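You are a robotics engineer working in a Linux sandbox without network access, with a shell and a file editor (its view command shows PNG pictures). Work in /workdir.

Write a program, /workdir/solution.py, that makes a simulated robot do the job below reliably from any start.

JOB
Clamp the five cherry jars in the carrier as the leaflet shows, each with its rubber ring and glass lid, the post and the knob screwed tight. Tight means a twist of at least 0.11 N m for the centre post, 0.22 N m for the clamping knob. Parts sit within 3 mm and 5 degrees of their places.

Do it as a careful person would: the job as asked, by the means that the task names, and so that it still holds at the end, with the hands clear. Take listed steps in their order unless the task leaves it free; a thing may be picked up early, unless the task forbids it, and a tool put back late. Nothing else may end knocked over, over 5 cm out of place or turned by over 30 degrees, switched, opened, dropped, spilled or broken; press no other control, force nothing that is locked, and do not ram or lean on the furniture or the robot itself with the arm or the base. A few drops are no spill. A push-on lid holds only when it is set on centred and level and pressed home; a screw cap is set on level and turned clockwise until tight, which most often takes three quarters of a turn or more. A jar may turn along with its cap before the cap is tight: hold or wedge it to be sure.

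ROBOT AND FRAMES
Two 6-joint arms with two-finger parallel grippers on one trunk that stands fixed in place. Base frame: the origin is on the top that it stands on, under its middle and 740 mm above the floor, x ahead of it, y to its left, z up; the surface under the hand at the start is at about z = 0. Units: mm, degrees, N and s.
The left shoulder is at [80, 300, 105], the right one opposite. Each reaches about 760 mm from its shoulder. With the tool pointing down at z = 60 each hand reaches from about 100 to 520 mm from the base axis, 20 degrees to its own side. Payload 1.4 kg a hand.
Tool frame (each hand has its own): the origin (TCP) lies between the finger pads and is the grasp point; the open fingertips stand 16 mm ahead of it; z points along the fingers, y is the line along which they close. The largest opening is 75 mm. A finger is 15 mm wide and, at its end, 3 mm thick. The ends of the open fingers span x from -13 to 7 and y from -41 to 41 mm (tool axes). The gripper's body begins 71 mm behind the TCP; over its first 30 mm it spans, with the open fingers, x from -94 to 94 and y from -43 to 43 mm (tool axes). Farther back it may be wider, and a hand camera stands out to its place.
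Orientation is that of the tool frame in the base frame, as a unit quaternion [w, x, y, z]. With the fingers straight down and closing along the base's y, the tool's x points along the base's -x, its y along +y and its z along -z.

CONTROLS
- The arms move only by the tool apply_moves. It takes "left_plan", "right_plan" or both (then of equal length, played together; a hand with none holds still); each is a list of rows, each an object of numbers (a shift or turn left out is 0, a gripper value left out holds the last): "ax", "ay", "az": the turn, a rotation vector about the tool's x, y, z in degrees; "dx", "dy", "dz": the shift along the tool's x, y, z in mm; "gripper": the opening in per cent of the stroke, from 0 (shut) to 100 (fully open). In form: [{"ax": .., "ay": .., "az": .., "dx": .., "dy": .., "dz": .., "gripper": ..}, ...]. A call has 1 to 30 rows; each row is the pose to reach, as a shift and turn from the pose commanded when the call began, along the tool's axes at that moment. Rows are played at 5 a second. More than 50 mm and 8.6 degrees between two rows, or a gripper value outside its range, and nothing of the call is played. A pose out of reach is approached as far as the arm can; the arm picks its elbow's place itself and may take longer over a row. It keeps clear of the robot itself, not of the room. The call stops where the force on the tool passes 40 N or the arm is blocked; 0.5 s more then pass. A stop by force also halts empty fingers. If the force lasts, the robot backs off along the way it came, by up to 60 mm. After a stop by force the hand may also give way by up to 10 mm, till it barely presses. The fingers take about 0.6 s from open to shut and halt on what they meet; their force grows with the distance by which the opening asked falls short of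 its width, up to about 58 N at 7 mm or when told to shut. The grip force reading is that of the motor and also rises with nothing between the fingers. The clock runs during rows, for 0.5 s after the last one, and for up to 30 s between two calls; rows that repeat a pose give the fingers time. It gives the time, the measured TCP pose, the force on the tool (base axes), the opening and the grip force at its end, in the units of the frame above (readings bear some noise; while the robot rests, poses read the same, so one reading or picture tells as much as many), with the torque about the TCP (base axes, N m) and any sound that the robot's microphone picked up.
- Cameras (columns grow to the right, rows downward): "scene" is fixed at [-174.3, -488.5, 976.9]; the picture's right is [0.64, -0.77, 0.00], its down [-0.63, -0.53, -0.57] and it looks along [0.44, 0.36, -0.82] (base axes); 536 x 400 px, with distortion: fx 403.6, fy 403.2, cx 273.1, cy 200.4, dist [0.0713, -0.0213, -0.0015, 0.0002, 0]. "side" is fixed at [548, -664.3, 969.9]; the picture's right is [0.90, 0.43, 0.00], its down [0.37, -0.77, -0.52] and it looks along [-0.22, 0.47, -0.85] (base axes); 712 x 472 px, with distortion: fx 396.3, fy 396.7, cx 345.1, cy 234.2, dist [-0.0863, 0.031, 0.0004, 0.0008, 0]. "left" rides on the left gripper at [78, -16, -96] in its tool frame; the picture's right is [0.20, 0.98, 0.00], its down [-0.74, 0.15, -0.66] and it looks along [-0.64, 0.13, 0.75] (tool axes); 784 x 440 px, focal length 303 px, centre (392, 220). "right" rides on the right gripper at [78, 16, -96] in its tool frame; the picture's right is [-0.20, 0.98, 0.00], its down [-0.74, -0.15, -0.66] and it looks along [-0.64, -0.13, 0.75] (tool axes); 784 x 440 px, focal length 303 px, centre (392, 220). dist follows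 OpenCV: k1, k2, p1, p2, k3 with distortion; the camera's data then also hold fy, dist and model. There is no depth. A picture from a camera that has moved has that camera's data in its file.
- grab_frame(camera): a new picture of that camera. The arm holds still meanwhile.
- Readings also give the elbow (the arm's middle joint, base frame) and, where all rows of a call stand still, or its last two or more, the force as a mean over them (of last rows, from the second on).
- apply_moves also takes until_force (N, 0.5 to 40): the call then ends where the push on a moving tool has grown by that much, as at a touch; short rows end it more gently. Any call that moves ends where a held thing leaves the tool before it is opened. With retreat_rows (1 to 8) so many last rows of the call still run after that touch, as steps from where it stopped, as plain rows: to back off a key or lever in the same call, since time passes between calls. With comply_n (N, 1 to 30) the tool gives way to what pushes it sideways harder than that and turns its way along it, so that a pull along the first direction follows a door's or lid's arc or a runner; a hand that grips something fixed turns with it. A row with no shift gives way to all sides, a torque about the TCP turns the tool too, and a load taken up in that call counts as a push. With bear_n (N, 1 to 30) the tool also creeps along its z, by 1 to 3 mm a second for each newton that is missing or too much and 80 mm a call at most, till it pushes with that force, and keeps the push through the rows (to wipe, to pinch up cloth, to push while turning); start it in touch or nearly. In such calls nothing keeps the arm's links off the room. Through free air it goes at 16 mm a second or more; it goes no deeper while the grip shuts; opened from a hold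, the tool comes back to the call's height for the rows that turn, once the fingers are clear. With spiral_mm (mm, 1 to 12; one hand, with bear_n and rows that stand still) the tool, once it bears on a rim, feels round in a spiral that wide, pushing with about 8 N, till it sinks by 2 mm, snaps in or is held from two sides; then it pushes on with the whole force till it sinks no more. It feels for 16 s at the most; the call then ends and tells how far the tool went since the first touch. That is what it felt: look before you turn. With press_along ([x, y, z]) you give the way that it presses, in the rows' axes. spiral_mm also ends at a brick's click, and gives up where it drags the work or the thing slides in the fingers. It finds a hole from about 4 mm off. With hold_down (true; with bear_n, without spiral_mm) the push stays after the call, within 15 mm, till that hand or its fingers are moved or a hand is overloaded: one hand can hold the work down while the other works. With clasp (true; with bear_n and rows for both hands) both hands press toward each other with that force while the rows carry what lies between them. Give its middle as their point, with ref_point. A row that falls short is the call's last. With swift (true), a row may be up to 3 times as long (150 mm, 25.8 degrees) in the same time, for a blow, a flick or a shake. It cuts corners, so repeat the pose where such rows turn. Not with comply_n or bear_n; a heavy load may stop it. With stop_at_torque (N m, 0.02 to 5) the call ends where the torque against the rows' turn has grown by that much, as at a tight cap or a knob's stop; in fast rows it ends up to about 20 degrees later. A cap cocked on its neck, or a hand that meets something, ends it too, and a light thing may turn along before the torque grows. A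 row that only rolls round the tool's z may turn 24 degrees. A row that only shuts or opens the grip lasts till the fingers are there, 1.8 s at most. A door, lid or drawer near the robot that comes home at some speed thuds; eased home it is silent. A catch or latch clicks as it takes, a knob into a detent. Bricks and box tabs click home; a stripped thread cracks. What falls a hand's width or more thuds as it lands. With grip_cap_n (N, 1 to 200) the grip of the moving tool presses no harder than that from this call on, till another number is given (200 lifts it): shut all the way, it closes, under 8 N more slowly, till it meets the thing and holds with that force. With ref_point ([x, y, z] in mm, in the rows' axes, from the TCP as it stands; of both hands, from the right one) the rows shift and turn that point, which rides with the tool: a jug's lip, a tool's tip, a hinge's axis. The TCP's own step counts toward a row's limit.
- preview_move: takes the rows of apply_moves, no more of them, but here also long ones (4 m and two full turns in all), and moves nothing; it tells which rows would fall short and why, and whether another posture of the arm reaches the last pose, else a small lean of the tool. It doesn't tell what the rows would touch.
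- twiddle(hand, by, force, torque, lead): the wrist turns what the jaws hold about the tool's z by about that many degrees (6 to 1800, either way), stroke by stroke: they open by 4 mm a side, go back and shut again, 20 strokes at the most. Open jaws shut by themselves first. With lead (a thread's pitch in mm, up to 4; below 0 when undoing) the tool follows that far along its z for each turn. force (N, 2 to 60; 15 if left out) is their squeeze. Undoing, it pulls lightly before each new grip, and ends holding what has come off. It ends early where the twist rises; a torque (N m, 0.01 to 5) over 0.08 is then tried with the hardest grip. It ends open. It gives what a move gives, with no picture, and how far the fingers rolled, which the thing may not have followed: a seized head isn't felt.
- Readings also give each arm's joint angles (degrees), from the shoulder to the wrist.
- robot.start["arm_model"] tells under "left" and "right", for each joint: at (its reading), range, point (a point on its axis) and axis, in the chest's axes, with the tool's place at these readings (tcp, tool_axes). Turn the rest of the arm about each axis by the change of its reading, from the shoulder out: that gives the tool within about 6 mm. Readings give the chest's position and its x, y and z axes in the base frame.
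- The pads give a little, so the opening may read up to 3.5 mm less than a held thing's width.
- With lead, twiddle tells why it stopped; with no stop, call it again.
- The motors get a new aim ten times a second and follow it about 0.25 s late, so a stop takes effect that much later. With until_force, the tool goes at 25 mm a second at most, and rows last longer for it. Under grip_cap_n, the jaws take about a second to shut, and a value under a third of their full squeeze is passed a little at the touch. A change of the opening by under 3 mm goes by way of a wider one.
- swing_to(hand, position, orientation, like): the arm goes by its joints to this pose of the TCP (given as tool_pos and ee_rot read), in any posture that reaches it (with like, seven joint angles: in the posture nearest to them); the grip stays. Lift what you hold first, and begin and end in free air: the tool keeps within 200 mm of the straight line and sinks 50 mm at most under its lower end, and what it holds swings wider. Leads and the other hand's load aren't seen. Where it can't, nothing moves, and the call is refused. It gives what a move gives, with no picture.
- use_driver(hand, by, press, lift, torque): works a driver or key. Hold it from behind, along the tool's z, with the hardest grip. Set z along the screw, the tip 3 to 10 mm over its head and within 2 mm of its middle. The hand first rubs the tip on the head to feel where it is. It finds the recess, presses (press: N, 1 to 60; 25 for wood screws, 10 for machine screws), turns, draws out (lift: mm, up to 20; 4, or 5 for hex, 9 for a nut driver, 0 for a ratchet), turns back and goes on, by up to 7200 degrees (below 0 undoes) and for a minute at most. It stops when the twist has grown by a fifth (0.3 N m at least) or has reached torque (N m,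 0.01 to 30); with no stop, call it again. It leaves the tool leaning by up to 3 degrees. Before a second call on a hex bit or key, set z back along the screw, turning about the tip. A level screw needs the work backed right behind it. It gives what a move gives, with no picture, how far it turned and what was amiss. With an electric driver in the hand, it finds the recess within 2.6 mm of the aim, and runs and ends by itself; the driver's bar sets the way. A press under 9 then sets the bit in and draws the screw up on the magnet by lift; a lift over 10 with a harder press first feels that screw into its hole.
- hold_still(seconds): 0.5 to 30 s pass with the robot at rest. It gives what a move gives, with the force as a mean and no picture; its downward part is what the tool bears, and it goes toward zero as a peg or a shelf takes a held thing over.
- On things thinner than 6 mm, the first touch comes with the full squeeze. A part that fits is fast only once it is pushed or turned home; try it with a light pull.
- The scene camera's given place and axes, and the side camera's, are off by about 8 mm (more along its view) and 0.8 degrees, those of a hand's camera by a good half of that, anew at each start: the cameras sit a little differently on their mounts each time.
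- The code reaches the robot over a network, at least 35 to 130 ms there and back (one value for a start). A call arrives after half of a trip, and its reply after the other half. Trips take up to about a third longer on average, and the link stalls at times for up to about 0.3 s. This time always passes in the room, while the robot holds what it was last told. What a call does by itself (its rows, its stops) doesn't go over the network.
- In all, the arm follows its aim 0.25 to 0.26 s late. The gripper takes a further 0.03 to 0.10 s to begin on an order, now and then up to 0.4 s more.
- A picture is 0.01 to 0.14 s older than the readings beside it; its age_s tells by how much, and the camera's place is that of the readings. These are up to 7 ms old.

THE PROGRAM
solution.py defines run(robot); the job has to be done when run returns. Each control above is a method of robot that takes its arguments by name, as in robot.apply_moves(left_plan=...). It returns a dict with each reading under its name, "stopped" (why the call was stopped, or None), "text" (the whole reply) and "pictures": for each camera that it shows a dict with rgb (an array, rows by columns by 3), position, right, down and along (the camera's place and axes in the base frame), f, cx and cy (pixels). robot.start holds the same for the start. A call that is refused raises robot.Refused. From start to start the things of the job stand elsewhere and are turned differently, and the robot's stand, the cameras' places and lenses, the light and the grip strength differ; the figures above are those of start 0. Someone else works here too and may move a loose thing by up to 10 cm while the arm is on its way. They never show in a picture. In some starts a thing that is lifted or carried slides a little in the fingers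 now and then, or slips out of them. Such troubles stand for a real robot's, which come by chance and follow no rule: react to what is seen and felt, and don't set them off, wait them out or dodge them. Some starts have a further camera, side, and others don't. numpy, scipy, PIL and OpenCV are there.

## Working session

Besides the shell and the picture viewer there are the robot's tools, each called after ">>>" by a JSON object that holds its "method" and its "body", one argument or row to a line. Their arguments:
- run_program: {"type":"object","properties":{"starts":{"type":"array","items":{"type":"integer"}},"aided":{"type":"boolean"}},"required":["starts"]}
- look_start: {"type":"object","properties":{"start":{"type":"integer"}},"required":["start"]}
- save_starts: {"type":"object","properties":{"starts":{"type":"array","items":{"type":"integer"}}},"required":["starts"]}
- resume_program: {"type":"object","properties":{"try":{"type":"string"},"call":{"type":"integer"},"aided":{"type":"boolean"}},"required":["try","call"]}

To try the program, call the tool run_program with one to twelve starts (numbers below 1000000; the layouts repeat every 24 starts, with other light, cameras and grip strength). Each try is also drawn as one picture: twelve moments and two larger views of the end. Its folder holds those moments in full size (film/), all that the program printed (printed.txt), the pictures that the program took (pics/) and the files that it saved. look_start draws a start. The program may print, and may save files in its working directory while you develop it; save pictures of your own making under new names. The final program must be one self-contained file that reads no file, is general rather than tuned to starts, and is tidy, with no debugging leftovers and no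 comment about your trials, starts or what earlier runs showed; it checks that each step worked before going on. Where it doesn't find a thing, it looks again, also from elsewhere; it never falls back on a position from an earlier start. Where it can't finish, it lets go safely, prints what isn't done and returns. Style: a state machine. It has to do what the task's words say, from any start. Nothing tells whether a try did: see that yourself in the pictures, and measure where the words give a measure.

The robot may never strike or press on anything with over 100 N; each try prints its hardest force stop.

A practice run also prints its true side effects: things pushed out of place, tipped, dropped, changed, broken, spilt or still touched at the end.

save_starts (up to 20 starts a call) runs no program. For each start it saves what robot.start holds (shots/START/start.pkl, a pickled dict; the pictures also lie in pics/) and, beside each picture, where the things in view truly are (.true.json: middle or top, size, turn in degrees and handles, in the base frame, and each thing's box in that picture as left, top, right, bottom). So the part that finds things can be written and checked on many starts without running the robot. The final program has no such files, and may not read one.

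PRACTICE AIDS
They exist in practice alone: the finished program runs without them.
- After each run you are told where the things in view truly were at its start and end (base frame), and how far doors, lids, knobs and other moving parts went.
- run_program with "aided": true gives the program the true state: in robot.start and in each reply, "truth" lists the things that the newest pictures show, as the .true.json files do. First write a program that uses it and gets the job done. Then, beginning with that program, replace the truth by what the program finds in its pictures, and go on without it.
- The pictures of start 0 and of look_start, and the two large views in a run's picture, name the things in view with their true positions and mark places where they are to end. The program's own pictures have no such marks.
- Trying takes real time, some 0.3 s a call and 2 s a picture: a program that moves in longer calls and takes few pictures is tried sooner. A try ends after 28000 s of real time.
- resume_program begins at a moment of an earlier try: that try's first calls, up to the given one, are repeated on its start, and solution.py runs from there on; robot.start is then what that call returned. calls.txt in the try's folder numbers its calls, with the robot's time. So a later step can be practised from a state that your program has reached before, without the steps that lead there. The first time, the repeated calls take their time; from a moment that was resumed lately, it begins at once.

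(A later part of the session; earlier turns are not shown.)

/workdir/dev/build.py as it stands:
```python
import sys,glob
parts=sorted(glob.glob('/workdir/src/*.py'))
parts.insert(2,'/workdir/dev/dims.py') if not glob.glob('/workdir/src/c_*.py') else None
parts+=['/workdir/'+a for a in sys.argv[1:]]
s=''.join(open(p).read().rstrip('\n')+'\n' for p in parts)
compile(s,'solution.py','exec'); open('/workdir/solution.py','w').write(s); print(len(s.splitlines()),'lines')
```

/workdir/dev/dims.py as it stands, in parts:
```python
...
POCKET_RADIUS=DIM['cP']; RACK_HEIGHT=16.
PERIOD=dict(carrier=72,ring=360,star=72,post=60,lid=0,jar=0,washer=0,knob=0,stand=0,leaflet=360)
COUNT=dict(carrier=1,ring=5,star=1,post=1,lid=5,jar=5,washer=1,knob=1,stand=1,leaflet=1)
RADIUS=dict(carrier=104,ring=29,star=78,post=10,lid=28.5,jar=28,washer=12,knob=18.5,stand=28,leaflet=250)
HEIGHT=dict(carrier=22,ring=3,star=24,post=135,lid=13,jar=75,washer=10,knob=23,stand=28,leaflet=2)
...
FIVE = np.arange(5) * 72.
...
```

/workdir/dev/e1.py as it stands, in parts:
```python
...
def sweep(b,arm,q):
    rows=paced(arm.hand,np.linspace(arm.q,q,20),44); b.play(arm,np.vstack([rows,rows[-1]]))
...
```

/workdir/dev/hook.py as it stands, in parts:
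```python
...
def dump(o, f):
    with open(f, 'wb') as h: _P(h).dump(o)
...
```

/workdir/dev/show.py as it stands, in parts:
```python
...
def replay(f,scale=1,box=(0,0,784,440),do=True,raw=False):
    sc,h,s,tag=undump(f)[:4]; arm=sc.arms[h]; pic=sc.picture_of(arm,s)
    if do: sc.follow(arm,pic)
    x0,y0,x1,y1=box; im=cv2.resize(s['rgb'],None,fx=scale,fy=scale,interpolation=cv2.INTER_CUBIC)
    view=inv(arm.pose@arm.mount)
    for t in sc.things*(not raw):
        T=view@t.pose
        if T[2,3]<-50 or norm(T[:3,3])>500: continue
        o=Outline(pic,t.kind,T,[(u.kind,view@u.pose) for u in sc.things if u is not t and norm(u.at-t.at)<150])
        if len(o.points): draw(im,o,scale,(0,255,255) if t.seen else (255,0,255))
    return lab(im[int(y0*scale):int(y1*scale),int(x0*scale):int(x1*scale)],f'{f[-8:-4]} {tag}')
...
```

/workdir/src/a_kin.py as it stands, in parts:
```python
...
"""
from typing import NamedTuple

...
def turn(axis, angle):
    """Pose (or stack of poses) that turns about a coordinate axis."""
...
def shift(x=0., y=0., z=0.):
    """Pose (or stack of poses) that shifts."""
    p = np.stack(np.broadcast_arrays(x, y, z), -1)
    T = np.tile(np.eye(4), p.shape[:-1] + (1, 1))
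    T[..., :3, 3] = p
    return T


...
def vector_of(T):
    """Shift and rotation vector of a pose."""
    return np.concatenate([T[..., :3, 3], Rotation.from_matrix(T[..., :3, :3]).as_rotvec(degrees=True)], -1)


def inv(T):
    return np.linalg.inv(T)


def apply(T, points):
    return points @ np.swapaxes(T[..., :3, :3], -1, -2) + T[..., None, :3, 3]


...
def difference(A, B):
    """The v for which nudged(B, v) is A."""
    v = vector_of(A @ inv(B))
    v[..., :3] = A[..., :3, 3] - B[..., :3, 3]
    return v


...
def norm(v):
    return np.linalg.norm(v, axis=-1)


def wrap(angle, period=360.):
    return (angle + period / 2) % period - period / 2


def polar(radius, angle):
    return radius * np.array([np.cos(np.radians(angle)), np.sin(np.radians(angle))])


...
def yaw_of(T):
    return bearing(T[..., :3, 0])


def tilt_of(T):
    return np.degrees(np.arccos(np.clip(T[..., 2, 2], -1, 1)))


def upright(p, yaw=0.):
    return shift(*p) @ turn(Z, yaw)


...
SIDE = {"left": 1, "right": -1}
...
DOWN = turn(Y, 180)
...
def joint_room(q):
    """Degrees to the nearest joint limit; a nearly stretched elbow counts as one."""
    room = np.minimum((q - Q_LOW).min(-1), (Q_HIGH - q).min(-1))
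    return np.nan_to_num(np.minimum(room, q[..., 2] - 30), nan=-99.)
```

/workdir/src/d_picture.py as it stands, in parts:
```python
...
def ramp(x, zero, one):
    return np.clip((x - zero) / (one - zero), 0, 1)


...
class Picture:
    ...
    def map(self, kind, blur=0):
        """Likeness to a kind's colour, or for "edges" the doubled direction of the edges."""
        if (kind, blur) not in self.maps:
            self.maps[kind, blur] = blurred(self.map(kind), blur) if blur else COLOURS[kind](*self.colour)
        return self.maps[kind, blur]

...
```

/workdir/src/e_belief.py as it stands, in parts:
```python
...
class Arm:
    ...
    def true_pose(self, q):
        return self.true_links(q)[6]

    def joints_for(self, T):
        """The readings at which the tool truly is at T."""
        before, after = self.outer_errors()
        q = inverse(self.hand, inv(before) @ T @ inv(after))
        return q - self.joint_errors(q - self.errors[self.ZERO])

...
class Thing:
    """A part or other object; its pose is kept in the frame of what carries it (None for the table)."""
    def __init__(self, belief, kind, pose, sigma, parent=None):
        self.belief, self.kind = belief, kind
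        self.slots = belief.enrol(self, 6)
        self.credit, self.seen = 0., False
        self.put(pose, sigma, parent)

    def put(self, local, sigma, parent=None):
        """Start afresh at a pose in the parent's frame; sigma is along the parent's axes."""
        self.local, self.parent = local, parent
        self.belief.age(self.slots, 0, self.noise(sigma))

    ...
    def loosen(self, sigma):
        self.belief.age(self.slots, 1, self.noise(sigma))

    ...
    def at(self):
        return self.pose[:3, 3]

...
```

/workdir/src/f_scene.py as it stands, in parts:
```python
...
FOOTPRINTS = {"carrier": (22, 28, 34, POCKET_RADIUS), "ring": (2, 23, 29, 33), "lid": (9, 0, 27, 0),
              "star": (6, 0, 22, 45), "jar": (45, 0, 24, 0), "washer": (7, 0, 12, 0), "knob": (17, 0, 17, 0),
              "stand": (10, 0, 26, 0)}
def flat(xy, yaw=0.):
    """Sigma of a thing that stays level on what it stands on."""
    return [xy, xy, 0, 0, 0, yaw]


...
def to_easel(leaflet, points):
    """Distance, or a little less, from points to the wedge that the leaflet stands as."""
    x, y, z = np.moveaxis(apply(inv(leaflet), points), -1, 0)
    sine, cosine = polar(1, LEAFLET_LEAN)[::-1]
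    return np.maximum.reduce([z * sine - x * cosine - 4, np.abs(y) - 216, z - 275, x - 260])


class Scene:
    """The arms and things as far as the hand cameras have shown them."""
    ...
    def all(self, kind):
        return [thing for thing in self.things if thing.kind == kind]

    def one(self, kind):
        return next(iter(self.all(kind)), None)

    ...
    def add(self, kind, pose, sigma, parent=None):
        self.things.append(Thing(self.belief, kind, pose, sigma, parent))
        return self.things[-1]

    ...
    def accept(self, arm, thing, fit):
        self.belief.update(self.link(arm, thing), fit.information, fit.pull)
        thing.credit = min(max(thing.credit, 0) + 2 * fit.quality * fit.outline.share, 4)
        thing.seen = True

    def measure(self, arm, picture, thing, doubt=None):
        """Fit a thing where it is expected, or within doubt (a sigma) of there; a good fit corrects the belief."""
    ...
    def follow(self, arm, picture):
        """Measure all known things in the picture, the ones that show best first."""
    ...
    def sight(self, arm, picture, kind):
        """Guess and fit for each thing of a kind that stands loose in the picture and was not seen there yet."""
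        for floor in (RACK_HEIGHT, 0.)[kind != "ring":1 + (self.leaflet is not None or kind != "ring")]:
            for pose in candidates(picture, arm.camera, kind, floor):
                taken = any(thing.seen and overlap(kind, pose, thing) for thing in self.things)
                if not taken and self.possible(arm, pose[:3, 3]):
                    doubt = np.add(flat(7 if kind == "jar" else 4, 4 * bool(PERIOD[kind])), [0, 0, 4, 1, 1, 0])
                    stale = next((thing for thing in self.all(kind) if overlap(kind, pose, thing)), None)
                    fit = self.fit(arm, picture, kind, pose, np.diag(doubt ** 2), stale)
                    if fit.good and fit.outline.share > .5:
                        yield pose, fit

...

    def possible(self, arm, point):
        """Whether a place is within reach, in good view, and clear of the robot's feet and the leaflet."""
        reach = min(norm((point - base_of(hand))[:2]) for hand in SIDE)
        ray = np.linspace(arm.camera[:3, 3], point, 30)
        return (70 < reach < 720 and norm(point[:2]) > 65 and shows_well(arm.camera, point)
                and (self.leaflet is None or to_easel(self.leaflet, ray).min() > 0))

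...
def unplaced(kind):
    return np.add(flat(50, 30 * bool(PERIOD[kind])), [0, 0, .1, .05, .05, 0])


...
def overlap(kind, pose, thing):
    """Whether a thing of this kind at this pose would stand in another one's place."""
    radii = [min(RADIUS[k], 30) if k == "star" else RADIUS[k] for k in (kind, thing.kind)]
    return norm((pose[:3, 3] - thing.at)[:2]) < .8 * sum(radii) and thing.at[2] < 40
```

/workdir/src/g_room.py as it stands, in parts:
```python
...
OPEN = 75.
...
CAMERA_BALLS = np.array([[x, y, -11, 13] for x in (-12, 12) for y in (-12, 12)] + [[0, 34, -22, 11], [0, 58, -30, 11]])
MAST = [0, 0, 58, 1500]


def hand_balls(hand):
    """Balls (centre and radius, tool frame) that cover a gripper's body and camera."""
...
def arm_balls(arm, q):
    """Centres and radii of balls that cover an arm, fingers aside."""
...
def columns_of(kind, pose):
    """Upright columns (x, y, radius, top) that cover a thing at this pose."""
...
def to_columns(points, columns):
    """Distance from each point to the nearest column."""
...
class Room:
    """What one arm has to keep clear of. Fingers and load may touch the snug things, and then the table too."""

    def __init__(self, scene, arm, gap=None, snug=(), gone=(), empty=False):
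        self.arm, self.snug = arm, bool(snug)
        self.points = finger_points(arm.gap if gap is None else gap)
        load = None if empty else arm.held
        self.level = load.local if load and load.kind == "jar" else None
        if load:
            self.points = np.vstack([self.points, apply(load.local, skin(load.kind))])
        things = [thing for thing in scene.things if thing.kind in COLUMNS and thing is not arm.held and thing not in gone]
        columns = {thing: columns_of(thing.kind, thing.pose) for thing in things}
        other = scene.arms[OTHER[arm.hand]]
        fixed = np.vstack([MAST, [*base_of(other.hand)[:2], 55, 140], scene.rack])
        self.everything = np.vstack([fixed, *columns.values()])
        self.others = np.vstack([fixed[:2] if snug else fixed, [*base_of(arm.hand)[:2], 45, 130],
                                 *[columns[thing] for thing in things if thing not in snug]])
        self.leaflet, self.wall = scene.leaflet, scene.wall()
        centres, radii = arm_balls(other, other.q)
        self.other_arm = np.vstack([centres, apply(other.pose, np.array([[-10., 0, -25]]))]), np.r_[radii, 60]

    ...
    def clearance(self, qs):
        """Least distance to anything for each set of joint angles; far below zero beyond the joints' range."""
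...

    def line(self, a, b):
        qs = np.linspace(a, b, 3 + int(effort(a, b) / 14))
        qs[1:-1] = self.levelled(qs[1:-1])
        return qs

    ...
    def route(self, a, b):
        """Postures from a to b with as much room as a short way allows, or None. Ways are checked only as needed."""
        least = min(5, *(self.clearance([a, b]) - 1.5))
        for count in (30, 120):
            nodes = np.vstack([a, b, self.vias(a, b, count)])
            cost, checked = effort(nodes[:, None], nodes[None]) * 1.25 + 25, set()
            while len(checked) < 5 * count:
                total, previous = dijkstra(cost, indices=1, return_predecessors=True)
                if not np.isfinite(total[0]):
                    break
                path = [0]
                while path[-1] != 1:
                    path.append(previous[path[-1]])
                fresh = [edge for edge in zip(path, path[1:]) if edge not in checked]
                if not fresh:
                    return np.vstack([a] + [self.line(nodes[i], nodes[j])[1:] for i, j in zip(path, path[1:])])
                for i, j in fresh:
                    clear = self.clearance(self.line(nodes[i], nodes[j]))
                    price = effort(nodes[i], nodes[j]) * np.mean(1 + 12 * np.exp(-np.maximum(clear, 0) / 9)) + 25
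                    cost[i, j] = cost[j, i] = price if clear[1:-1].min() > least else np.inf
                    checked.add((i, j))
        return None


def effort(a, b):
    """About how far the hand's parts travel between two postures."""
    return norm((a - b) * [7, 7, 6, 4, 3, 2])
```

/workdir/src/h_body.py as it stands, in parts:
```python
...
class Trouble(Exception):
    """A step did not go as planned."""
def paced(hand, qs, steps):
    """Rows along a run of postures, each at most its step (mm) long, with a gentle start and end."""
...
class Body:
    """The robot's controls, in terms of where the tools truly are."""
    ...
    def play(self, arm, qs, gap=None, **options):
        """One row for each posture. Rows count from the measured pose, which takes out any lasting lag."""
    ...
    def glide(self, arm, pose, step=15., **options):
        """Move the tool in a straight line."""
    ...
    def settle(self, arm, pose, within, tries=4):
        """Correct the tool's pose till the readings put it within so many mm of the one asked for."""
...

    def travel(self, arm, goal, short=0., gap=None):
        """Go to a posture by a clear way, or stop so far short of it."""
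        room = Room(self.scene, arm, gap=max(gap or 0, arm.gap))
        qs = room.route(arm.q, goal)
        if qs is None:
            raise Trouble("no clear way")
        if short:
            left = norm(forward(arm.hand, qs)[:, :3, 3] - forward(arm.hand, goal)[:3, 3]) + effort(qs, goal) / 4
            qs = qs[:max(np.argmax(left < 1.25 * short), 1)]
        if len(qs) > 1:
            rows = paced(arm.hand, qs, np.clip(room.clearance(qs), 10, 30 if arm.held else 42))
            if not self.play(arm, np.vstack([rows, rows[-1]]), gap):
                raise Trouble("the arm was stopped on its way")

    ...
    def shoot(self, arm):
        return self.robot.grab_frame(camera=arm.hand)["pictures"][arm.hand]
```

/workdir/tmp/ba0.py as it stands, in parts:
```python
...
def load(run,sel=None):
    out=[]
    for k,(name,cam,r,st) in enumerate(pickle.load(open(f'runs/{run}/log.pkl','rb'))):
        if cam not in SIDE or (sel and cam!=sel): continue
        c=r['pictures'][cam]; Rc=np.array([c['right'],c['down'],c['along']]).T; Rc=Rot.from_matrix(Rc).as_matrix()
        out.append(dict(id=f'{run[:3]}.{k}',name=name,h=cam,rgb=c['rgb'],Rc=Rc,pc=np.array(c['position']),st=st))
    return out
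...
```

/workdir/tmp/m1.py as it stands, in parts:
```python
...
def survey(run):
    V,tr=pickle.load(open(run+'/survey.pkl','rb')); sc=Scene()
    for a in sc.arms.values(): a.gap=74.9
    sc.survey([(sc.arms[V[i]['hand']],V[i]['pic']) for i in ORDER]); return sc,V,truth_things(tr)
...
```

```bash
cd /workdir && df -h . | tail -1; du -sh runs; ls runs/011_start0/pics | tail -5; ls runs/011_start0/pics | wc -l; cat runs/011_start0/pics/$(ls runs/011_start0/pics | grep json | tail -1); echo; cat dev/viz.py | head -30; cat tmp/m1.py; python - <<'E'
import json,glob
for s in range(24):
    t={}
    for f in glob.glob(f'shots/{s}/pics/*.true.json'):
        d=json.load(open(f)); d=d if isinstance(d,list) else d.get('things',d)
        for x in d: t[(x['name'],tuple(x['centre']))]=x
    print(s,len(t),end='; ')
print(x)
E
```

```text
/dev/vda        252G  2.6G   79G   4% /
947M	runs
085_right.png
098_right.json
098_right.png
101_right.json
101_right.png
64
{"position": [233.1, 10.1, 182.5], "right": [0.673, 0.7363, 0.0703], "down": [0.5415, -0.5553, 0.6313], "along": [0.5038, -0.3868, -0.7723], "f": 303.2, "cx": 392.0, "cy": 220.0, "age_s": 0.079}
import cv2, numpy as np, pickle
def sheet(ims,cols,out,scale=1):
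    ims=[cv2.resize(i,None,fx=scale,fy=scale,interpolation=cv2.INTER_CUBIC) if scale!=1 else i for i in ims]
    H=max(i.shape[0] for i in ims);W=max(i.shape[1] for i in ims)
    ims=[cv2.copyMakeBorder(i,0,H-i.shape[0],0,W-i.shape[1],cv2.BORDER_CONSTANT) for i in ims]
    while len(ims)%cols: ims.append(np.zeros_like(ims[0]))
    cv2.imwrite(out,np.vstack([np.hstack(ims[i:i+cols]) for i in range(0,len(ims),cols)])[:,:,::-1])
def lab(im,t):
    im=np.ascontiguousarray(im).copy(); cv2.putText(im,str(t),(4,16),0,0.55,(255,255,0),2); return im
def plot(series,title='',W=320,H=260,line=True):
    im=np.full((H,W,3),255,np.uint8); xs=np.concatenate([np.asarray(s[0],float) for s in series]); ys=np.concatenate([np.asarray(s[1],float) for s in series])
    x0,x1,y0,y1=np.nanmin(xs),np.nanmax(xs)+1e-9,np.nanmin(ys),np.nanmax(ys)+1e-9
    f=lambda x,y:(int(10+(x-x0)/(x1-x0)*(W-20)),int(H-16-(y-y0)/(y1-y0)*(H-40)))
    if y0<0<y1: cv2.line(im,f(x0,0),f(x1,0),(200,200,200))
    if x0<0<x1: cv2.line(im,f(0,y0),f(0,y1),(200,200,200))
    for (x,y),c in zip(series,[(0,0,220),(220,0,0),(0,150,0),(0,0,0),(200,0,200),(0,180,180)]*3):
        p=[f(a,b) for a,b in zip(x,y) if np.isfinite(a+b)]
        for a in p: cv2.circle(im,a,2,c,-1)
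        if line: cv2.polylines(im,[np.array(p)],False,c)
    cv2.putText(im,f'{title} y {y0:.2f}..{y1:.2f}',(2,12),0,.42,(0,0,0)); cv2.putText(im,f'x {x0:.2f}..{x1:.2f}',(2,H-3),0,.42,(0,0,0)); return im
exec(open('dev/load.py').read())
ORDER=[1,2,3,4,5,6,7,8,10,11,12,13,14,15,16,17,0,9]
def survey(run):
    V,tr=pickle.load(open(run+'/survey.pkl','rb')); sc=Scene()
    for a in sc.arms.values(): a.gap=74.9
    sc.survey([(sc.arms[V[i]['hand']],V[i]['pic']) for i in ORDER]); return sc,V,truth_things(tr)
if __name__=='__main__':
  for run in sorted(glob.glob('runs/009_*'))[int(sys.argv[1])::2]:
    t0=time.time(); sc,V,OB=survey(run); print(run[-2:],round(time.time()-t0),end='s')
    for k in FOOTPRINTS:
        L=sorted(sc.all(k),key=lambda t:-t.credit); tr=[T for kk,T in OB if kk==k]
        print('',k,' '.join((f"{min(norm((t.at-T[:3,3])[:2]) for T in tr):.0f}" if tr else f"({t.at[0]:.0f},{t.at[1]:.0f})")+(f"[{t.credit:.1f}]" if t.credit<3 else '') for t in L),end=';')
    print()
0 16; 1 16; 2 16; 3 16; 4 16; 5 16; 6 16; 7 16; 8 16; 9 16; 10 16; 11 16; 12 16; 13 16; 14 16; 15 16; 16 16; 17 16; 18 16; 19 16; 20 16; 21 16; 22 16; 23 16; {'name': 'glass lid', 'centre': [182.0, -466.0, 7.0], 'size': [57.0, 57.0, 13.0], 'yaw': -57.0, 'tilt': 0, 'foot_top_z': [0.0, 13.0]}
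```

```bash
cd /workdir && cat > src/i_grasp.py <<'E'


# ---------------------------------------------------------------- choosing grasps

class Grip(NamedTuple):
    width: float    # of the part between the pads
    tip: float      # height of the lowest fingertip over the part's underside
    depth: float    # where along the fingers the part's axis crosses the pads
    force: float
    over: float     # height of the hand above its grasp before it comes down
    lift: float     # straight up after the grasp
    mouth: float    # height above its place at which the part first meets what it fits on


GRIPS = {"post": Grip(18.5, 55, 3, 200, 25, 26, 6),
         "jar": Grip(56, 36, 4, 40, 48, 25, 14),
         "ring": Grip(57, -1.5, 12.5, 2, 25, 20, 10),
         "lid": Grip(56.6, 2.5, 11, 25, 28, 20, 7),
         "star": Grip(27, 8, 8, 40, 32, 20, 39),
         "washer": Grip(24, 2, 11.5, 25, 28, 20, 19),
         "knob": Grip(35.5, 10, 8, 40, 30, 20, 9)}
HOVER = 6.
YAW_STEP = 7.2
YAWS, PITCHES = np.arange(0, 360, YAW_STEP), np.array([-20., -10, 0, 8, 16, 24, 31, 38, 45, 52])
STEADINESS = 1 / (1 + (PITCHES[:, None] / 35) ** 2)


class Place(NamedTuple):
    """Where a part is to be put, in the frame of its holder (None for a halfway stop on the table)."""
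    holder: Thing
    local: np.ndarray

    @property
    def pose(self):
        return self.local if self.holder is None else self.holder.pose @ self.local


class Plan(NamedTuple):
    merit: float
    arm: Arm
    thing: Thing
    grasp: np.ndarray
    place: Place


def grasp_of(kind, yaw, pitch):
    """Tool pose in a part's frame: the pads stay upright while the hand leans forward by pitch."""
    grip, (cosine, sine) = GRIPS[kind], polar(1, pitch)
    ahead = .06 * pitch
    height = grip.tip + (16 - grip.depth) * cosine + np.maximum((7 - ahead) * sine, (-4.4 - ahead) * sine)
    return shift(z=height) @ turn(Z, yaw) @ turn(Y, -pitch) @ DOWN @ shift(-ahead, 0, -grip.depth)


def all_grasps(kind):
    """Table of grasps by pitch and yaw."""
    return grasp_of(kind, *np.meshgrid(YAWS, PITCHES))


def yaw_merits(kind):
    """The fingers go beside a ring's tab and on the post's flats."""
    if kind == "ring":
        return 1. * (np.abs(np.abs(wrap(YAWS, 180)) - 52) < 8)
    return 1 - .5 * (np.abs(wrap(YAWS - 30, 60)) > 12) * (kind == "post")


def turns_of(kind):
    """The turns with which a part is equally right in its place."""
    return {"ring": YAWS[:1], "star": YAWS[::10]}.get(kind, YAWS)


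def approach_gap(kind):
    return min(GRIPS[kind].width + 24, OPEN)


def release_gap(kind):
    return GRIPS[kind].width + 9


def level(pose):
    return upright(pose[:3, 3], yaw_of(pose))


def merits(room, tools, heights):
    """How well, from 0 to 1, the arm fits at each tool pose and so far above it."""
    qs = room.arm.joints_for(shift(z=np.array(heights, float))[:, None] @ tools.reshape(-1, 4, 4))
    slack = joint_room(qs).min(0)
    result, reached = np.zeros(len(slack)), slack > 1.5
    if reached.any():
        clear = room.clearance(qs[:, reached]).reshape(len(heights), -1).min(0)
        result[reached] = (clear > 1.5) * (1 - np.exp(-np.abs(clear) / 8)) * (1 - np.exp(-slack[reached] / 4))
    return result.reshape(tools.shape[:-2])


def room_at(scene, arm, thing, pose, gap):
    """The room around a hand that takes or leaves a thing at a pose."""
    snug = [other for other in scene.things if other is thing or norm((other.at - pose[:3, 3])[:2]) < 15]
    return Room(scene, arm, gap, snug, gone=[thing], empty=True)


def pick_merits(scene, arm, thing, pose):
    grip, room = GRIPS[thing.kind], room_at(scene, arm, thing, pose, approach_gap(thing.kind))
    return merits(room, level(pose) @ all_grasps(thing.kind), (0, grip.lift, grip.over))


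def place_merits(scene, arm, thing, place, tools):
    top = HOVER + 2 + GRIPS[thing.kind].mouth * (place.holder is not None)
    return merits(room_at(scene, arm, thing, place.pose, release_gap(thing.kind)), tools, (0, top / 2, top))


def best_turn(kind, table):
    """A table of grasp merits at a place, given that the part may be turned as suits the grasp."""
    return np.max([np.roll(table, -round(angle / YAW_STEP), 1) for angle in turns_of(kind)], 0)


def best_plan(table, arm, thing, place):
    index = np.unravel_index(table.argmax(), table.shape)
    return Plan(table[index], arm, thing, all_grasps(thing.kind)[index], place)


def free_spots(scene, thing, target):
    """A few bare spots on the table that suit the arms nearest to a thing and to its target."""
    grid = np.reshape(np.meshgrid(np.arange(130., 450, 20), np.arange(-460., 461, 20), [0.]), (3, -1)).T
    columns = np.vstack([MAST, scene.rack] + [columns_of(other.kind, other.pose) for other in scene.things if other is not thing])
    room = np.minimum(to_columns(grid[None], columns)[0], to_easel(scene.leaflet, grid)) - RADIUS[thing.kind]
    cost = 400 * np.exp(-room / 25)
    for point in (thing.at, target):
        base = min(map(base_of, SIDE), key=lambda base: norm(base - point))
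        cost += np.abs(norm((grid - base)[:, :2]) - 300)
    for _ in range(4):
        best = cost.argmin()
        if room[best] > 12:
            yield grid[best]
        cost[norm(grid - grid[best]) < 90] = np.inf


def relay_plan(scene, thing, picks, seats):
    """The best way to bring a thing to a spot on the table from where it can go on to its place."""
    kind, plans = thing.kind, []
    for spot in free_spots(scene, thing, scene.one("carrier").at):
        there = {arm: pick_merits(scene, arm, thing, upright(spot)) for arm in picks}
        for steps, yaw in enumerate(YAWS[:len(YAWS) // len(turns_of(kind))]):
            turned = {arm: np.roll(table, -steps, 1) for arm, table in there.items()}
            onward = max((turned[arm] * yaw_merits(kind) * seats[arm]).max() for arm in seats)
            plans += [best_plan(picks[arm] * best_turn(kind, turned[arm]) * STEADINESS ** .2 * onward * (.1 if kind == "post" else .55),
                                arm, thing, Place(None, upright(spot, yaw))) for arm in picks]
    return plans


def plan_for(scene, things, places):
    """Arm, thing and grasp for the hardest of some places, or None."""
    kind, arms = things[0].kind, scene.arms.values()
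    choices = [{arm: STEADINESS * best_turn(kind, place_merits(scene, arm, things[0], place, place.pose @ all_grasps(kind)))
                for arm in arms} for place in places]
    place, seats = min(zip(places, choices), key=lambda choice: max(table.max() for table in choice[1].values()))
    picks = {thing: {arm: pick_merits(scene, arm, thing, thing.pose) * yaw_merits(kind) for arm in arms} for thing in things}
    plans = [best_plan(picks[thing][arm] * seats[arm], arm, thing, place) for thing in things for arm in arms]
    if max(plan.merit for plan in plans) < .5:
        thing = max(things, key=lambda thing: max((table * STEADINESS).max() for table in picks[thing].values()))
        plans += relay_plan(scene, thing, picks[thing], seats)
    plan = max(plans, key=lambda plan: plan.merit)
    return plan if plan.merit > 0 else None
E
python - <<'E'
import re
p='/workdir/src/g_room.py'; s=open(p).read()
s=s.replace('''MAST = [0, 0, 58, 1500]
''','''MAST = [0, 0, 58, 1500]
MIRRORED = {"right": np.ones(6), "left": np.array([-1., 1, 1, 1, -1, -1])}
PARKED = {hand: signs * [-45, -15, 80, 70, 0, 0] for hand, signs in MIRRORED.items()}
''')
s=s.replace('''"""What one arm has to keep clear of. Fingers and load may touch the snug things, and then the table too."""''','''"""What one arm has to keep clear of while the other is parked.

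    Fingers and load may touch the snug things, and then the table too.
    """''')
s=s.replace('''        centres, radii = arm_balls(other, other.q)
        self.other_arm = np.vstack([centres, apply(other.pose, np.array([[-10., 0, -25]]))]), np.r_[radii, 60]''','''        centres, radii = arm_balls(other, PARKED[other.hand])
        fingers = apply(other.true_pose(PARKED[other.hand]), np.array([[-10., 0, -25]]))
        self.other_arm = np.vstack([centres, fingers]), np.r_[radii, 60]''')
s=s.replace('''    def line(self, a, b):''','''    def headroom(self, qs, ends):
        """Height of fingers and load over a jar that might stand anywhere but near the ends of the way."""
        poses = self.arm.true_pose(qs)
        away = norm(poses[:, None, :2, 3] - self.arm.true_pose(ends)[:, :2, 3]).min(1)
        return apply(poses, self.points)[..., 2].min(1) + 15 - np.clip(away - 30, 0, HEIGHT["jar"])

    def line(self, a, b):''')
s=s.replace('''                    clear = self.clearance(self.line(nodes[i], nodes[j]))
                    price = effort(nodes[i], nodes[j]) * np.mean(1 + 12 * np.exp(-np.maximum(clear, 0) / 9)) + 25
''','''                    qs = self.line(nodes[i], nodes[j])
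                    clear, high = self.clearance(qs), np.nan_to_num(self.headroom(qs, nodes[:2]))
                    risk = 12 * np.exp(-np.maximum(clear, 0) / 9) + 2 * ramp(high, 35, 0)
                    price = effort(nodes[i], nodes[j]) * (1 + risk.mean()) + 25
''')
open(p,'w').write(s)
E
cat > tmp/p1.py <<'E'
exec(open('tmp/m1.py').read().split("if __name__")[0])
for run in sorted(glob.glob('runs/009_*'))[int(sys.argv[1])::2]:
    sc,V,OB=survey(run); sc.add('post',shift(z=7),[.7,.7,.5,1,1,17],sc.one('stand')).credit=1; dump(sc,'tmp/scene%s.pkl'%run[-2:])
E
(timeout 300 python tmp/p1.py 0 & timeout 300 python tmp/p1.py 1; wait); ls tmp/scene*
```

```text
tmp/scene24.pkl
tmp/scene27.pkl
tmp/scene28.pkl
tmp/scene29.pkl
tmp/scene30.pkl
tmp/scene33.pkl
tmp/scene37.pkl
tmp/scene38.pkl
tmp/scene40.pkl
tmp/scene42.pkl
tmp/scene44.pkl
tmp/scene46.pkl
```

```bash
cd /workdir && python - <<'E'
p='/workdir/src/a_kin.py'; s=open(p).read()
s=s.replace('from typing import NamedTuple','from enum import Enum\nfrom typing import NamedTuple')
open(p,'w').write(s)
p='/workdir/src/e_belief.py'; s=open(p).read()
s=s.replace("self.credit, self.seen = 0., False","self.credit, self.seen, self.placed = 0., False, False")
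open(p,'w').write(s)
p='/workdir/src/f_scene.py'; s=open(p).read()
s=s.replace('''        for floor in (RACK_HEIGHT, 0.)[kind != "ring":1 + (self.leaflet is not None or kind != "ring")]:
''','''        floors = [0.] if kind != "ring" else [RACK_HEIGHT] if self.leaflet is None else [RACK_HEIGHT, 0.]
        for floor in floors:
''')
s=s.replace('''    def possible(self, arm, point):''','''    def missed(self, kind):
        """The loose things of a kind that the pictures no longer bear out."""
        return [thing for thing in self.all(kind)
                if thing.credit < .5 and not (thing.seen or thing.placed or isinstance(thing.parent, Arm))]

    def refind(self, arm, picture):
        """Take what shows in a new place for the nearest thing of its kind that is missed."""
        for kind in [kind for kind in FOOTPRINTS if self.missed(kind) or len(self.all(kind)) < COUNT[kind]]:
            for pose, fit in self.sight(arm, picture, kind):
                there = [thing for thing in self.all(kind) if overlap(kind, pose, thing)]
                if not there and len(self.all(kind)) < COUNT[kind]:
                    there = [self.add(kind, pose, unplaced(kind))]
                thing = min(there or self.missed(kind), key=lambda thing: norm(thing.at - pose[:3, 3]), default=None)
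                if thing and not thing.placed and thing is not arm.held:
                    self.move(thing, pose)
                    self.accept(arm, thing, fit)

    def move(self, thing, pose):
        """Put a thing elsewhere on the table; what it carries is taken to have turned as little as may be."""
        change = yaw_of(pose) - yaw_of(thing.pose)
        for child in [other for other in self.things if other.parent is thing]:
            child.local = turn(Z, wrap(change, PERIOD[thing.kind] or 1) - change) @ child.local
        thing.put(pose, unplaced(thing.kind))

    def possible(self, arm, point):''')
open(p,'w').write(s)
p='/workdir/src/h_body.py'; s=open(p).read()
s=s.replace('''    def travel(self,''','''    def sweep(self, arm, goal):
        """Go straight to a posture, high above the table."""
        rows = paced(arm.hand, np.linspace(arm.q, goal, 20), 44)
        if not self.play(arm, np.vstack([rows, rows[-1]])):
            raise Trouble("the arm was stopped on its way")

    def travel(self,''')
open(p,'w').write(s)
E
cat > src/j_job.py <<'E'


# ---------------------------------------------------------------- the job

# The leaflet's steps, with the height of each part on its holder.
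STEPS = {"post": 8., "jar": 8., "ring": 65., "lid": 68., "star": 87.5, "washer": 111.5, "knob": 121.5}
TORQUES = {"post": .18, "knob": .33}
SURVEY = np.array([(25, -12, 78, 70, 0, 0), (22, 0, 95, 80, -45, 90), (0, 15, 75, 82, -45, 90), (-6, -16, 104, 83, 10, 85),
                   (-30, 8, 85, 82, -45, 90), (-58, -3, 95, 83, -42, 90), (-88, 12, 72, 82, -40, 105),
                   (-45, -18, 104, 83, -10, -85), (-6, 15, 78, 81, 44, -105)], float)


def places_for(scene, kind):
    """The places of a kind that are still empty."""
    carrier, raised = scene.one("carrier"), shift(z=STEPS[kind])
    if kind == "jar":
        places = [Place(carrier, raised @ turn(Z, angle) @ shift(POCKET_RADIUS)) for angle in FIVE]
    else:
        places = [Place(holder, raised) for holder in (scene.all("jar") if kind in ("ring", "lid") else [carrier])]
    return [place for place in places
            if not any(thing.placed and norm(thing.at - place.pose[:3, 3]) < 20 for thing in scene.all(kind))]


def offset_of(thing, place):
    """How far a thing is from its place: sideways, above, in tilt and in the turn that counts."""
    local = inv(place.pose) @ thing.pose
    period = 360 / len(turns_of(thing.kind))
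    return norm(local[:2, 3]), local[2, 3], tilt_of(local), abs(wrap(yaw_of(local), period)) * (period > YAW_STEP)


class State(Enum):
    SURVEY = "survey"
    CHOOSE = "choose"
    SEARCH = "search"
    APPROACH = "approach"
    GRASP = "grasp"
    CARRY = "carry"
    SEAT = "seat"
    SCREW = "screw"
    RELEASE = "release"
    CHECK = "check"
    RECOVER = "recover"
    FINISH = "finish"


class Job:
    """The state machine: each state's method does its step and returns the next state."""

    def __init__(self, robot):
        self.scene = Scene()
        self.body = Body(robot, self.scene)
        self.arm = self.thing = self.grasp_pose = self.place = None
        self.turn = 0.

    def run(self, state=State.SURVEY):
        while state:
            state = self.step(state)

    def step(self, state):
        return getattr(self, state.value)()

    # ------------------------------------------------------------ shared moves

    def use(self, arm):
        """Make an arm the working one; the other is parked."""
        if self.arm not in (arm, None):
            self.body.travel(self.arm, PARKED[self.arm.hand])
        self.arm = arm

    def look(self, *wanted):
        """Take a picture with the working arm; wanted things are also sought a little off their places."""
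        arm, scene = self.arm, self.scene
        picture = scene.picture_of(arm, self.body.shoot(arm))
        scene.follow(arm, picture)
        for thing in wanted:
            if not thing.seen:
                doubt = [4, .5, 4, 2, 8, 2] if thing is arm.held else np.add(flat(7, 10), [0, 0, 2, 3, 3, 0]) * (not thing.placed)
                if scene.measure(arm, picture, thing, doubt).absent:
                    thing.credit = min(thing.credit, 0)
        scene.refind(arm, picture)
        return all(thing.seen for thing in wanted)

    def taking(self, height=0.):
        """Tool pose for the planned grasp, or so far above it."""
        return shift(z=height) @ level(self.thing.pose) @ self.grasp_pose

    def placing(self, height=0.):
        """Tool pose that has the held thing in its place, or so far above it."""
        return shift(z=height) @ self.place.pose @ turn(Z, self.turn) @ inv(self.thing.local)

    def highest(self, pose_at, low, high):
        """The posture at the greatest height within reach."""
        qs = self.arm.joints_for(pose_at(np.linspace(high, low, 6)))
        return qs[np.argmax(joint_room(qs) > min(3, joint_room(qs).max() - .01))]

    # ------------------------------------------------------------ states

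    def survey(self):
        scene, body, shots = self.scene, self.body, []
        for hand, arm in scene.arms.items():
            body.sweep(arm, np.array([arm.q[0], -5, 72, 70, 0, 0]))
            body.sweep(arm, PARKED[hand])
        for hand, arm in scene.arms.items():
            for q in SURVEY:
                body.sweep(arm, MIRRORED[hand] * q)
                shots.append((arm, body.shoot(arm)))
            body.sweep(arm, PARKED[hand])
        frontal = shots[::len(SURVEY)]
        scene.survey([shot for i, shot in enumerate(shots) if i % len(SURVEY)] + frontal)
        body.take(body.reply)
        return State.CHOOSE

    def choose(self):
        scene = self.scene
        if scene.one("stand") and not scene.one("post"):
            scene.add("post", shift(z=7), [.7, .7, .5, 1, 1, 17], scene.one("stand")).credit = 1
        kind = next((kind for kind in STEPS if places_for(scene, kind)), None)
        if kind is None:
            return State.FINISH
        things = [thing for thing in scene.all(kind) if not thing.placed and thing not in scene.missed(kind)]
        if not things:
            return State.SEARCH
        plan = plan_for(scene, things, places_for(scene, kind))
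        if plan is None:
            raise Trouble(f"no grasp is within reach for a {kind}")
        self.use(plan.arm)
        self.thing, self.grasp_pose, self.place = plan.thing, plan.grasp, plan.place
        return State.APPROACH

    def approach(self):
        thing, planned = self.thing, self.thing.pose
        over = GRIPS[thing.kind].over
        for short in (90, 0):
            self.body.travel(self.arm, self.highest(self.taking, over, over + 15), short, approach_gap(thing.kind))
            self.look(thing)
            change = difference(thing.pose, planned)
            if thing.credit < .5 or norm(change[:3]) > 12 or abs(change[5]) > 12:
                return State.CHOOSE
        return State.GRASP

    def grasp(self):
        body, arm, thing, grip = self.body, self.arm, self.thing, GRIPS[self.thing.kind]
        if not body.glide(arm, self.taking()):
            raise Trouble(f"the hand met something on its way down to a {thing.kind}")
        body.settle(arm, self.taking(), 1.5)
        self.look(thing)
        body.settle(arm, self.taking(), .8)
        body.grip(arm, 0, grip.force)
        if not -5 < arm.gap - grip.width < 3:
            raise Trouble(f"the fingers missed a {thing.kind}")
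        local = inv(arm.pose) @ thing.pose
        local[1, 3] *= .2
        yaw = {"post": 10, "ring": 3, "star": 2}.get(thing.kind, 0)
        thing.put(local, [1.2, .7, 1.2, 1, 2, yaw], arm)
        arm.held = thing
        body.glide(arm, shift(z=grip.lift) @ arm.pose, 8)
        self.look(thing)
        return State.CARRY

    def carry(self):
        body, arm, thing, place = self.body, self.arm, self.thing, self.place
        hover = HOVER + GRIPS[thing.kind].mouth * (place.holder is not None)
        turns = turns_of(thing.kind)
        table = place_merits(self.scene, arm, thing, place, place.pose @ turn(Z, turns) @ inv(thing.local))
        if not table.any():
            raise Trouble(f"a {thing.kind} cannot be put down as it is held")
        self.turn = turns[table.argmax()]
        for short in (90, 0):
            body.travel(arm, self.highest(self.placing, hover, hover + 20), short)
            self.look(thing)
        for _ in range(3):
            body.settle(arm, self.placing(hover), .4)
            self.look(thing)
            if norm(difference(self.placing(hover), arm.pose)[:2]) < .6:
                break
        return State.SEAT

    def seat(self):
        body, arm, thing, place = self.body, self.arm, self.thing, self.place
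        mouth = GRIPS[thing.kind].mouth * (place.holder is not None)
        screwed = thing.kind in TORQUES and place.holder is not None
        if mouth:
            body.glide(arm, self.placing(mouth + 2), 4)
            body.glide(arm, self.placing(mouth - 4), 3)
            if offset_of(thing, place)[1] > mouth - 1.5:
                self.look(thing)
                body.play(arm, np.tile(arm.q, (3, 1)), bear_n=8, spiral_mm=4, press_along=list(-arm.pose[2, :3]))
                self.look(thing)
                if offset_of(thing, place)[1] > mouth - 1.5:
                    raise Trouble(f"a {thing.kind} does not go on")
        if screwed:
            return State.SCREW
        body.glide(arm, shift(z=-.5 - offset_of(thing, place)[1]) @ arm.pose, 5)
        self.look(thing)
        return State.RELEASE

    def screw(self):
        body, arm, thing, place = self.body, self.arm, self.thing, self.place
        grasp = inv(level(thing.pose)) @ arm.pose
        steps = np.arange(-240, 241, 6.)
        for stroke in range(40):
            start = arm.pose
            axis = shift(*place.pose[:2, 3])
            tools = shift(z=thing.at[2]) @ axis @ turn(Z, yaw_of(thing.pose) + steps) @ grasp
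            free = merits(room_at(self.scene, arm, thing, place.pose, release_gap(thing.kind)), tools, (0,)) > .3
            ahead, behind = np.argmin(np.r_[free[39::-1], False]), np.argmin(np.r_[free[41:], False])
            way = tools[40 - ahead:41][::-1]
            rows = paced(arm.hand, arm.joints_for(way), 40)
            done = not body.play(arm, np.vstack([rows, rows[-1]]), stop_at_torque=TORQUES[thing.kind])
            self.look(thing)
            if done:
                return State.RELEASE
            body.grip(arm, release_gap(thing.kind))
            count = (ahead + behind) // 10 * 10
            rows = paced(arm.hand, arm.joints_for(tools[40 - ahead:41 - ahead + count]), 44)
            body.play(arm, np.vstack([rows, rows[-1]]))
            body.settle(arm, tools[40 - ahead + count], .8)
            body.grip(arm, 0, 20)
            thing.loosen([1, .5, 1, 1, 1, 10])
        raise Trouble(f"the {thing.kind} does not get tight")

    def release(self):
        body, arm, thing, place = self.body, self.arm, self.thing, self.place
        body.grip(arm, release_gap(thing.kind))
        pose = thing.pose if place.holder is None else inv(place.holder.pose) @ thing.pose
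        thing.put(pose, [1.5, 1.5, 2, 2, 2, 3 * bool(PERIOD[thing.kind])], place.holder)
        arm.held = None
        body.glide(arm, shift(z=GRIPS[thing.kind].over) @ arm.pose, 10)
        return State.CHECK

    def check(self):
        thing, place = self.thing, self.place
        self.look(thing)
        if place.holder is not None:
            local = place.local @ turn(Z, yaw_of(inv(place.local) @ thing.local) * (thing.kind in ("post", "ring", "star")))
            slack = .1 if thing.kind in TORQUES else .6
            thing.put(local, [slack, slack, .3, .2, .2, 2 * bool(PERIOD[thing.kind])], place.holder)
            thing.placed = True
        else:
            thing.put(upright([*thing.at[:2], 0], yaw_of(thing.pose)), flat(2, 2 * bool(PERIOD[thing.kind])))
        return State.CHOOSE

    def finish(self):
        self.use(None)


def run(robot):
    Job(robot).run()
E
cat > dev/hook.py <<'E'


# ================= DEV HOOKS =================
import pickle, time, os, io, traceback, gzip
np.set_printoptions(precision=1, suppress=True, linewidth=170)
class _P(pickle.Pickler):
    def persistent_id(s, o):
        if isinstance(o, type) and o.__name__ in ('Scene','Belief','Arm','Thing','Body','Job','Plan','Place','Grip','State') : return o.__name__
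        if isinstance(o, Counted): return 'ROBOT'
class _U(pickle.Unpickler):
    def persistent_load(s, n): return globals().get(n)
def dump(o, f):
    with open(f, 'wb') as h: _P(h).dump(o)
def undump(f): return _U(open(f, 'rb')).load()
Thing.placed = False
JOB = None; VERBOSE = 1
def fmt(v, d=1): return '[' + ' '.join(f'{x:.{d}f}' for x in np.ravel(v)) + ']'
def rel():
    j = JOB
    if j is None or j.arm is None or j.thing is None or j.thing not in j.scene.things: return ''
    if j.statename in ('approach', 'grasp') and j.arm.held is None: return 'hand' + fmt(difference(j.arm.pose, j.taking()))
    if j.place is None: return ''
    T = inv(j.place.pose) @ j.thing.pose
    return 'rel' + fmt(T[:3, 3]) + f' tilt {tilt_of(T):.1f} yaw {yaw_of(T):.0f}'
class Counted:
    def __init__(s, r, n=0): s.r = r; s.n = n; s.start = r.start; s.Refused = r.Refused; s.last = r.start; s.log = []; s.truth = r.start.get('truth'); s.kw = None
    def __getattr__(s, k):
        f = getattr(s.r, k)
        def g(**kw):
            out = f(**kw); s.n += 1
            if k != 'grab_frame': s.last = out; s.kw = kw
            s.truth = out.get('truth') or s.truth
            s.log.append((s.n, k, kw, {a: b for a, b in out.items() if a != 'pictures'}))
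            return out
        return g
def _wrap_epoch(name):
    f = getattr(Thing, name)
    def g(s, *a, **k):
        s.epoch = getattr(s, 'epoch', 0) + 1; s.uid = getattr(s, 'uid', None) or time.time_ns()
        return f(s, *a, **k)
    setattr(Thing, name, g)
_wrap_epoch('put'); _wrap_epoch('loosen')
def note(*a):
    with open('trace.txt', 'a') as f: print(*a, file=f)
_take = Body.take
def take(s, r):
    out = _take(s, r)
    if JOB is not None and JOB.arm is not None and getattr(s.robot, 'kw', None):
        h = JOB.arm.hand; kw = s.robot.kw; s.robot.kw = None
        more = ' | '.join(l for l in r['text'].split('\n') if not l.startswith(('left_', 'right_', 'chest', 'time', 'stopped', 'left joints', 'right joints', 'truth')))
        note(' ', s.robot.n, f"{len(kw.get(h + '_plan', []))}r", rel(), 'F' + fmt(r[h + '_force'], 0), f"Tz {r[h + '_ft_torque'][2]:.2f} gap {r[h + '_finger_gap']:.1f}/{r[h + '_gripper_force']:.0f}",
             *[k for k in kw if k not in (h + '_plan', 'grip_cap_n')], ('STOP ' + r['stopped']) if r['stopped'] else '', more[:200])
    return out
Body.take = take
_picture_of = Scene.picture_of
def picture_of(s, arm, shot):
    if JOB is not None and s.leaflet is not None:
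        small = dict(shot, rgb=cv2.imencode('.png', shot['rgb'], [cv2.IMWRITE_PNG_COMPRESSION, 1])[1])
        dump((s, arm.hand, small, JOB.statename + ' ' + (JOB.thing.kind if JOB.thing else '')), f'look{JOB.body.robot.n:04d}.pkl')
    return _picture_of(s, arm, shot)
Scene.picture_of = picture_of
_look = Job.look
def look(s, *a, **k):
    out = _look(s, *a, **k)
    t = s.thing
    note(' ', s.body.robot.n, 'LOOK', 'seen' if t is not None and t.seen else 'UNSEEN', rel(), ''.join(u.kind[0].upper() if u.placed else u.kind[0] for u in s.scene.things if u.seen), 'inhand' + fmt(vector_of(t.local @ s.grasp_pose)) if t is not None and t is s.arm.held else '')
    return out
Job.look = look
_step = Job.step
STOP = lambda job, state: False
def step(s, state):
    global JOB
    JOB = s; s.statename = state.value; n = s.body.robot.n
    if state.value != 'survey':
        dump((s, n, state.value), f'ck{n:04d}_{state.value}.pkl')
        if STOP(s, state): note('STOPPED AT', n, state.value); return None
    t = s.thing
    more = ''
    if state.value == 'approach':
        g = s.grasp_pose; more = f"{s.arm.hand} at {fmt(t.at, 0)} pitch {np.degrees(np.arccos(-g[2, 2])):.0f} -> {'SPOT' if s.place.holder is None else ''}{fmt(s.place.pose[:3, 3], 0)}"
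    note(n, state.value.upper(), t.kind if t and state.value != 'choose' else '', more, f"t={s.body.reply['time']:.0f} cpu={time.process_time():.0f}")
    return _step(s, state)
Job.step = step
def launch(robot, ck=None, state=None, prepare=None):
    if ck is None: job, state = Job(Counted(robot)), State.SURVEY
    else:
        job, n, name = undump('/workdir/runs/' + ck); job.body.robot = Counted(robot, n); job.body.take(robot.start); state = State(state or name)
    if prepare: prepare(job)
    try: job.run(state)
    except Exception: note(traceback.format_exc()); print(traceback.format_exc()[-600:])
    finally: pickle.dump(job.body.robot.log, open('log.pkl', 'wb'))
def run(robot): launch(robot)
E
cat > tmp/p2.py <<'E'
exec(open('dev/load.py').read())
for f in sorted(glob.glob('tmp/scene*.pkl'))[int(sys.argv[1])::2]:
    sc=undump(f); out=[]; t0=time.time()
    for a in sc.arms.values(): a.q=PARKED[a.hand]
    for i in range(60):
        kind=next((k for k in STEPS if places_for(sc,k)),None)
        if not kind: break
        things=[t for t in sc.all(kind) if not t.placed]
        if not things:
            pl=places_for(sc,kind)[0]; t=sc.add(kind,pl.local,[1]*6,pl.holder); t.placed=True; out.append(kind+':none'); continue
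        p=plan_for(sc,things,places_for(sc,kind))
        if p is None:
            out.append(kind.upper()+':FAIL'); pl=places_for(sc,kind)[0]; things[0].put(pl.local,[1]*6,pl.holder); things[0].placed=True; continue
        out.append(f"{kind[0]}{p.arm.hand[0].upper()}{np.degrees(np.arccos(-p.grasp[2,2])):.0f}{'>' if p.place.holder is None else ''}({p.merit*10:.0f})")
        p.thing.put(p.place.local,[1]*6,p.place.holder); p.thing.placed=p.place.holder is not None
    print(int(f[-6:-4])%24,fmt(sc.one('carrier').at[:2],0),f'{time.time()-t0:.0f}s',' '.join(out),flush=True)
E
(timeout 500 python tmp/p2.py 0 > tmp/o0 2>&1 & timeout 500 python tmp/p2.py 1 >tmp/o1 2>&1; wait); cat tmp/o0 tmp/o1
```

```text
0 [304 -48] 20s pR0(10) jL0(9) jL0(9) jL16(6) jL0(7) jL52>(3) jR0(9) rL8(7) rL0(7) rL10(6) rL10(6) rL8>(4) rR0(7) lR8(9) lR8(8) lR0(9) lR0(9) lR38(3) sR8(8) wR8(9) kR8(8)
4 [327 1] 17s pR16(8) jL8(8) jL0(8) jR0(9) jL0(9) jar:none rL10(4) rL0(6) rL0(7) rL24(5) rL16>(3) rL16(6) lR16(7) lR16(7) lR0(7) lR8(8) lR10(7) sR24(6) wR16(8) kR16(8)
6 [256 273] 17s pR45(4) jL0(9) jL0(9) jL0(9) jL10(8) jL45>(4) jL0(9) rL0(6) rL24(5) rL0(6) rL16(4) rL31>(4) rL0(7) lL8(8) lL0(8) lL0(8) lL16(7) lL16(7) sL24(6) wL16(8) kL8(8)
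13 [260 -276] 18s pR38(5) jR0(9) jR0(9) jR0(9) jL8>(5) jR0(9) jL31>(4) jR0(9) rR24(5) rR8(7) rR0(6) rL0>(4) rR0(8) rR24(5) lR0(8) lR0(8) lR0(9) lR0(9) lR0(9) sR16(7) wR8(9) kR8(8)
16 [329 53] 22s pR10(8) jL0(9) jL0(9) jL0(9) jL0(9) jL0(9) rL0(7) rL0(7) rL10(6) rL8(6) rL0(6) lL8(8) lL8(8) lR0(8) lR16(7) lL16(6) sR16(7) wR16(7) kL10(8)
20 [260 135] 22s pR10(8) jL0(9) jL0(9) jL0(9) jL10(8) jL45>(3) jL0(9) rL0(7) rL0(6) rL0(7) rL0(6) rL0(5) lL0(9) lL10(8) lR16(7) lL20(6) lR38>(3) lL0(9) sR24(6) wL8(9) kL8(9)
3 [202 -98] 21s pR0(10) jR8(9) jR0(8) jL0(9) jR10(8) jL16(6) rL16(6) rL16(6) rL0(5) rL24(5) rL0>(4) rR0(7) lR0(9) lR0(8) lR0(9) lR0(9) lR31(4) sR8(8) wR8(8) kR16(8)
5 [323 -57] 24s pR0(9) jL0(9) jR0(9) jR20(6) jL0(8) jL0(6) rL24(5) rL0>(4) rR8(7) rL8(6) rL24(5) rR24>(3) rR8(7) lR8(8) lR8(8) lR0(9) lR0(8) lR0(8) sR16(7) wR10(7) kR16(8)
9 [328 50] 17s pR0(9) jL0(9) jL0(9) jL0(8) jL8(9) jL0(8) rL8(7) rL8(7) rL0(7) rL0(5) rL0(6) lR8(8) lL8(8) lR0(8) lR8(7) lR24(6) sR16(7) wR16(8) kR16(7)
14 [276 -303] 16s pR52(3) jR0(9) jR0(9) jR8(7) jR16(7) jR52>(2) jR0(8) rR24(5) rR0(6) rL16>(4) rR8(8) rR24(5) rL24>(4) rR8(7) lR0(8) lR8(8) lR0(8) lR8(8) lR10(7) sR24(6) wR8(8) kR16(8)
18 [173 -131] 22s pR10(9) jR0(9) jR10(7) jL24(6) jL0(9) jL45>(3) jR0(9) rR8(6) rR24(5) rL0>(4) rR0(8) rL24(5) rL10(6) lR0(8) lR0(8) lR0(8) lR0(9) lR0(9) sR8(8) wR8(9) kR8(9)
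22 [234 28] 22s pR0(10) jL0(9) jL0(9) jL0(8) jL0(9) jL0(7) rL0(8) rL8(7) rL8(7) rL0(6) rL24(5) lR0(8) lL0(8) lL8(8) lR0(9) lR24(5) sR16(7) wL16(7) kR16(8)
```

```bash
cd /workdir && cat > dev/x.py <<'E'
STOP=lambda job,state: state.value=='choose' and sum(t.placed for t in job.scene.things)>=8
E
python dev/build.py dev/hook.py dev/x.py && sed -i "s/sc,h,s,tag=undump(f)\[:4\]; arm/sc,h,s,tag=undump(f)[:4]; s=unpack(s); arm/" dev/show.py && cat >> dev/load.py <<'E'
def unpack(s): return s if s['rgb'].ndim==3 else dict(s,rgb=cv2.imdecode(s['rgb'],1))
E
```

```text
1790 lines
```

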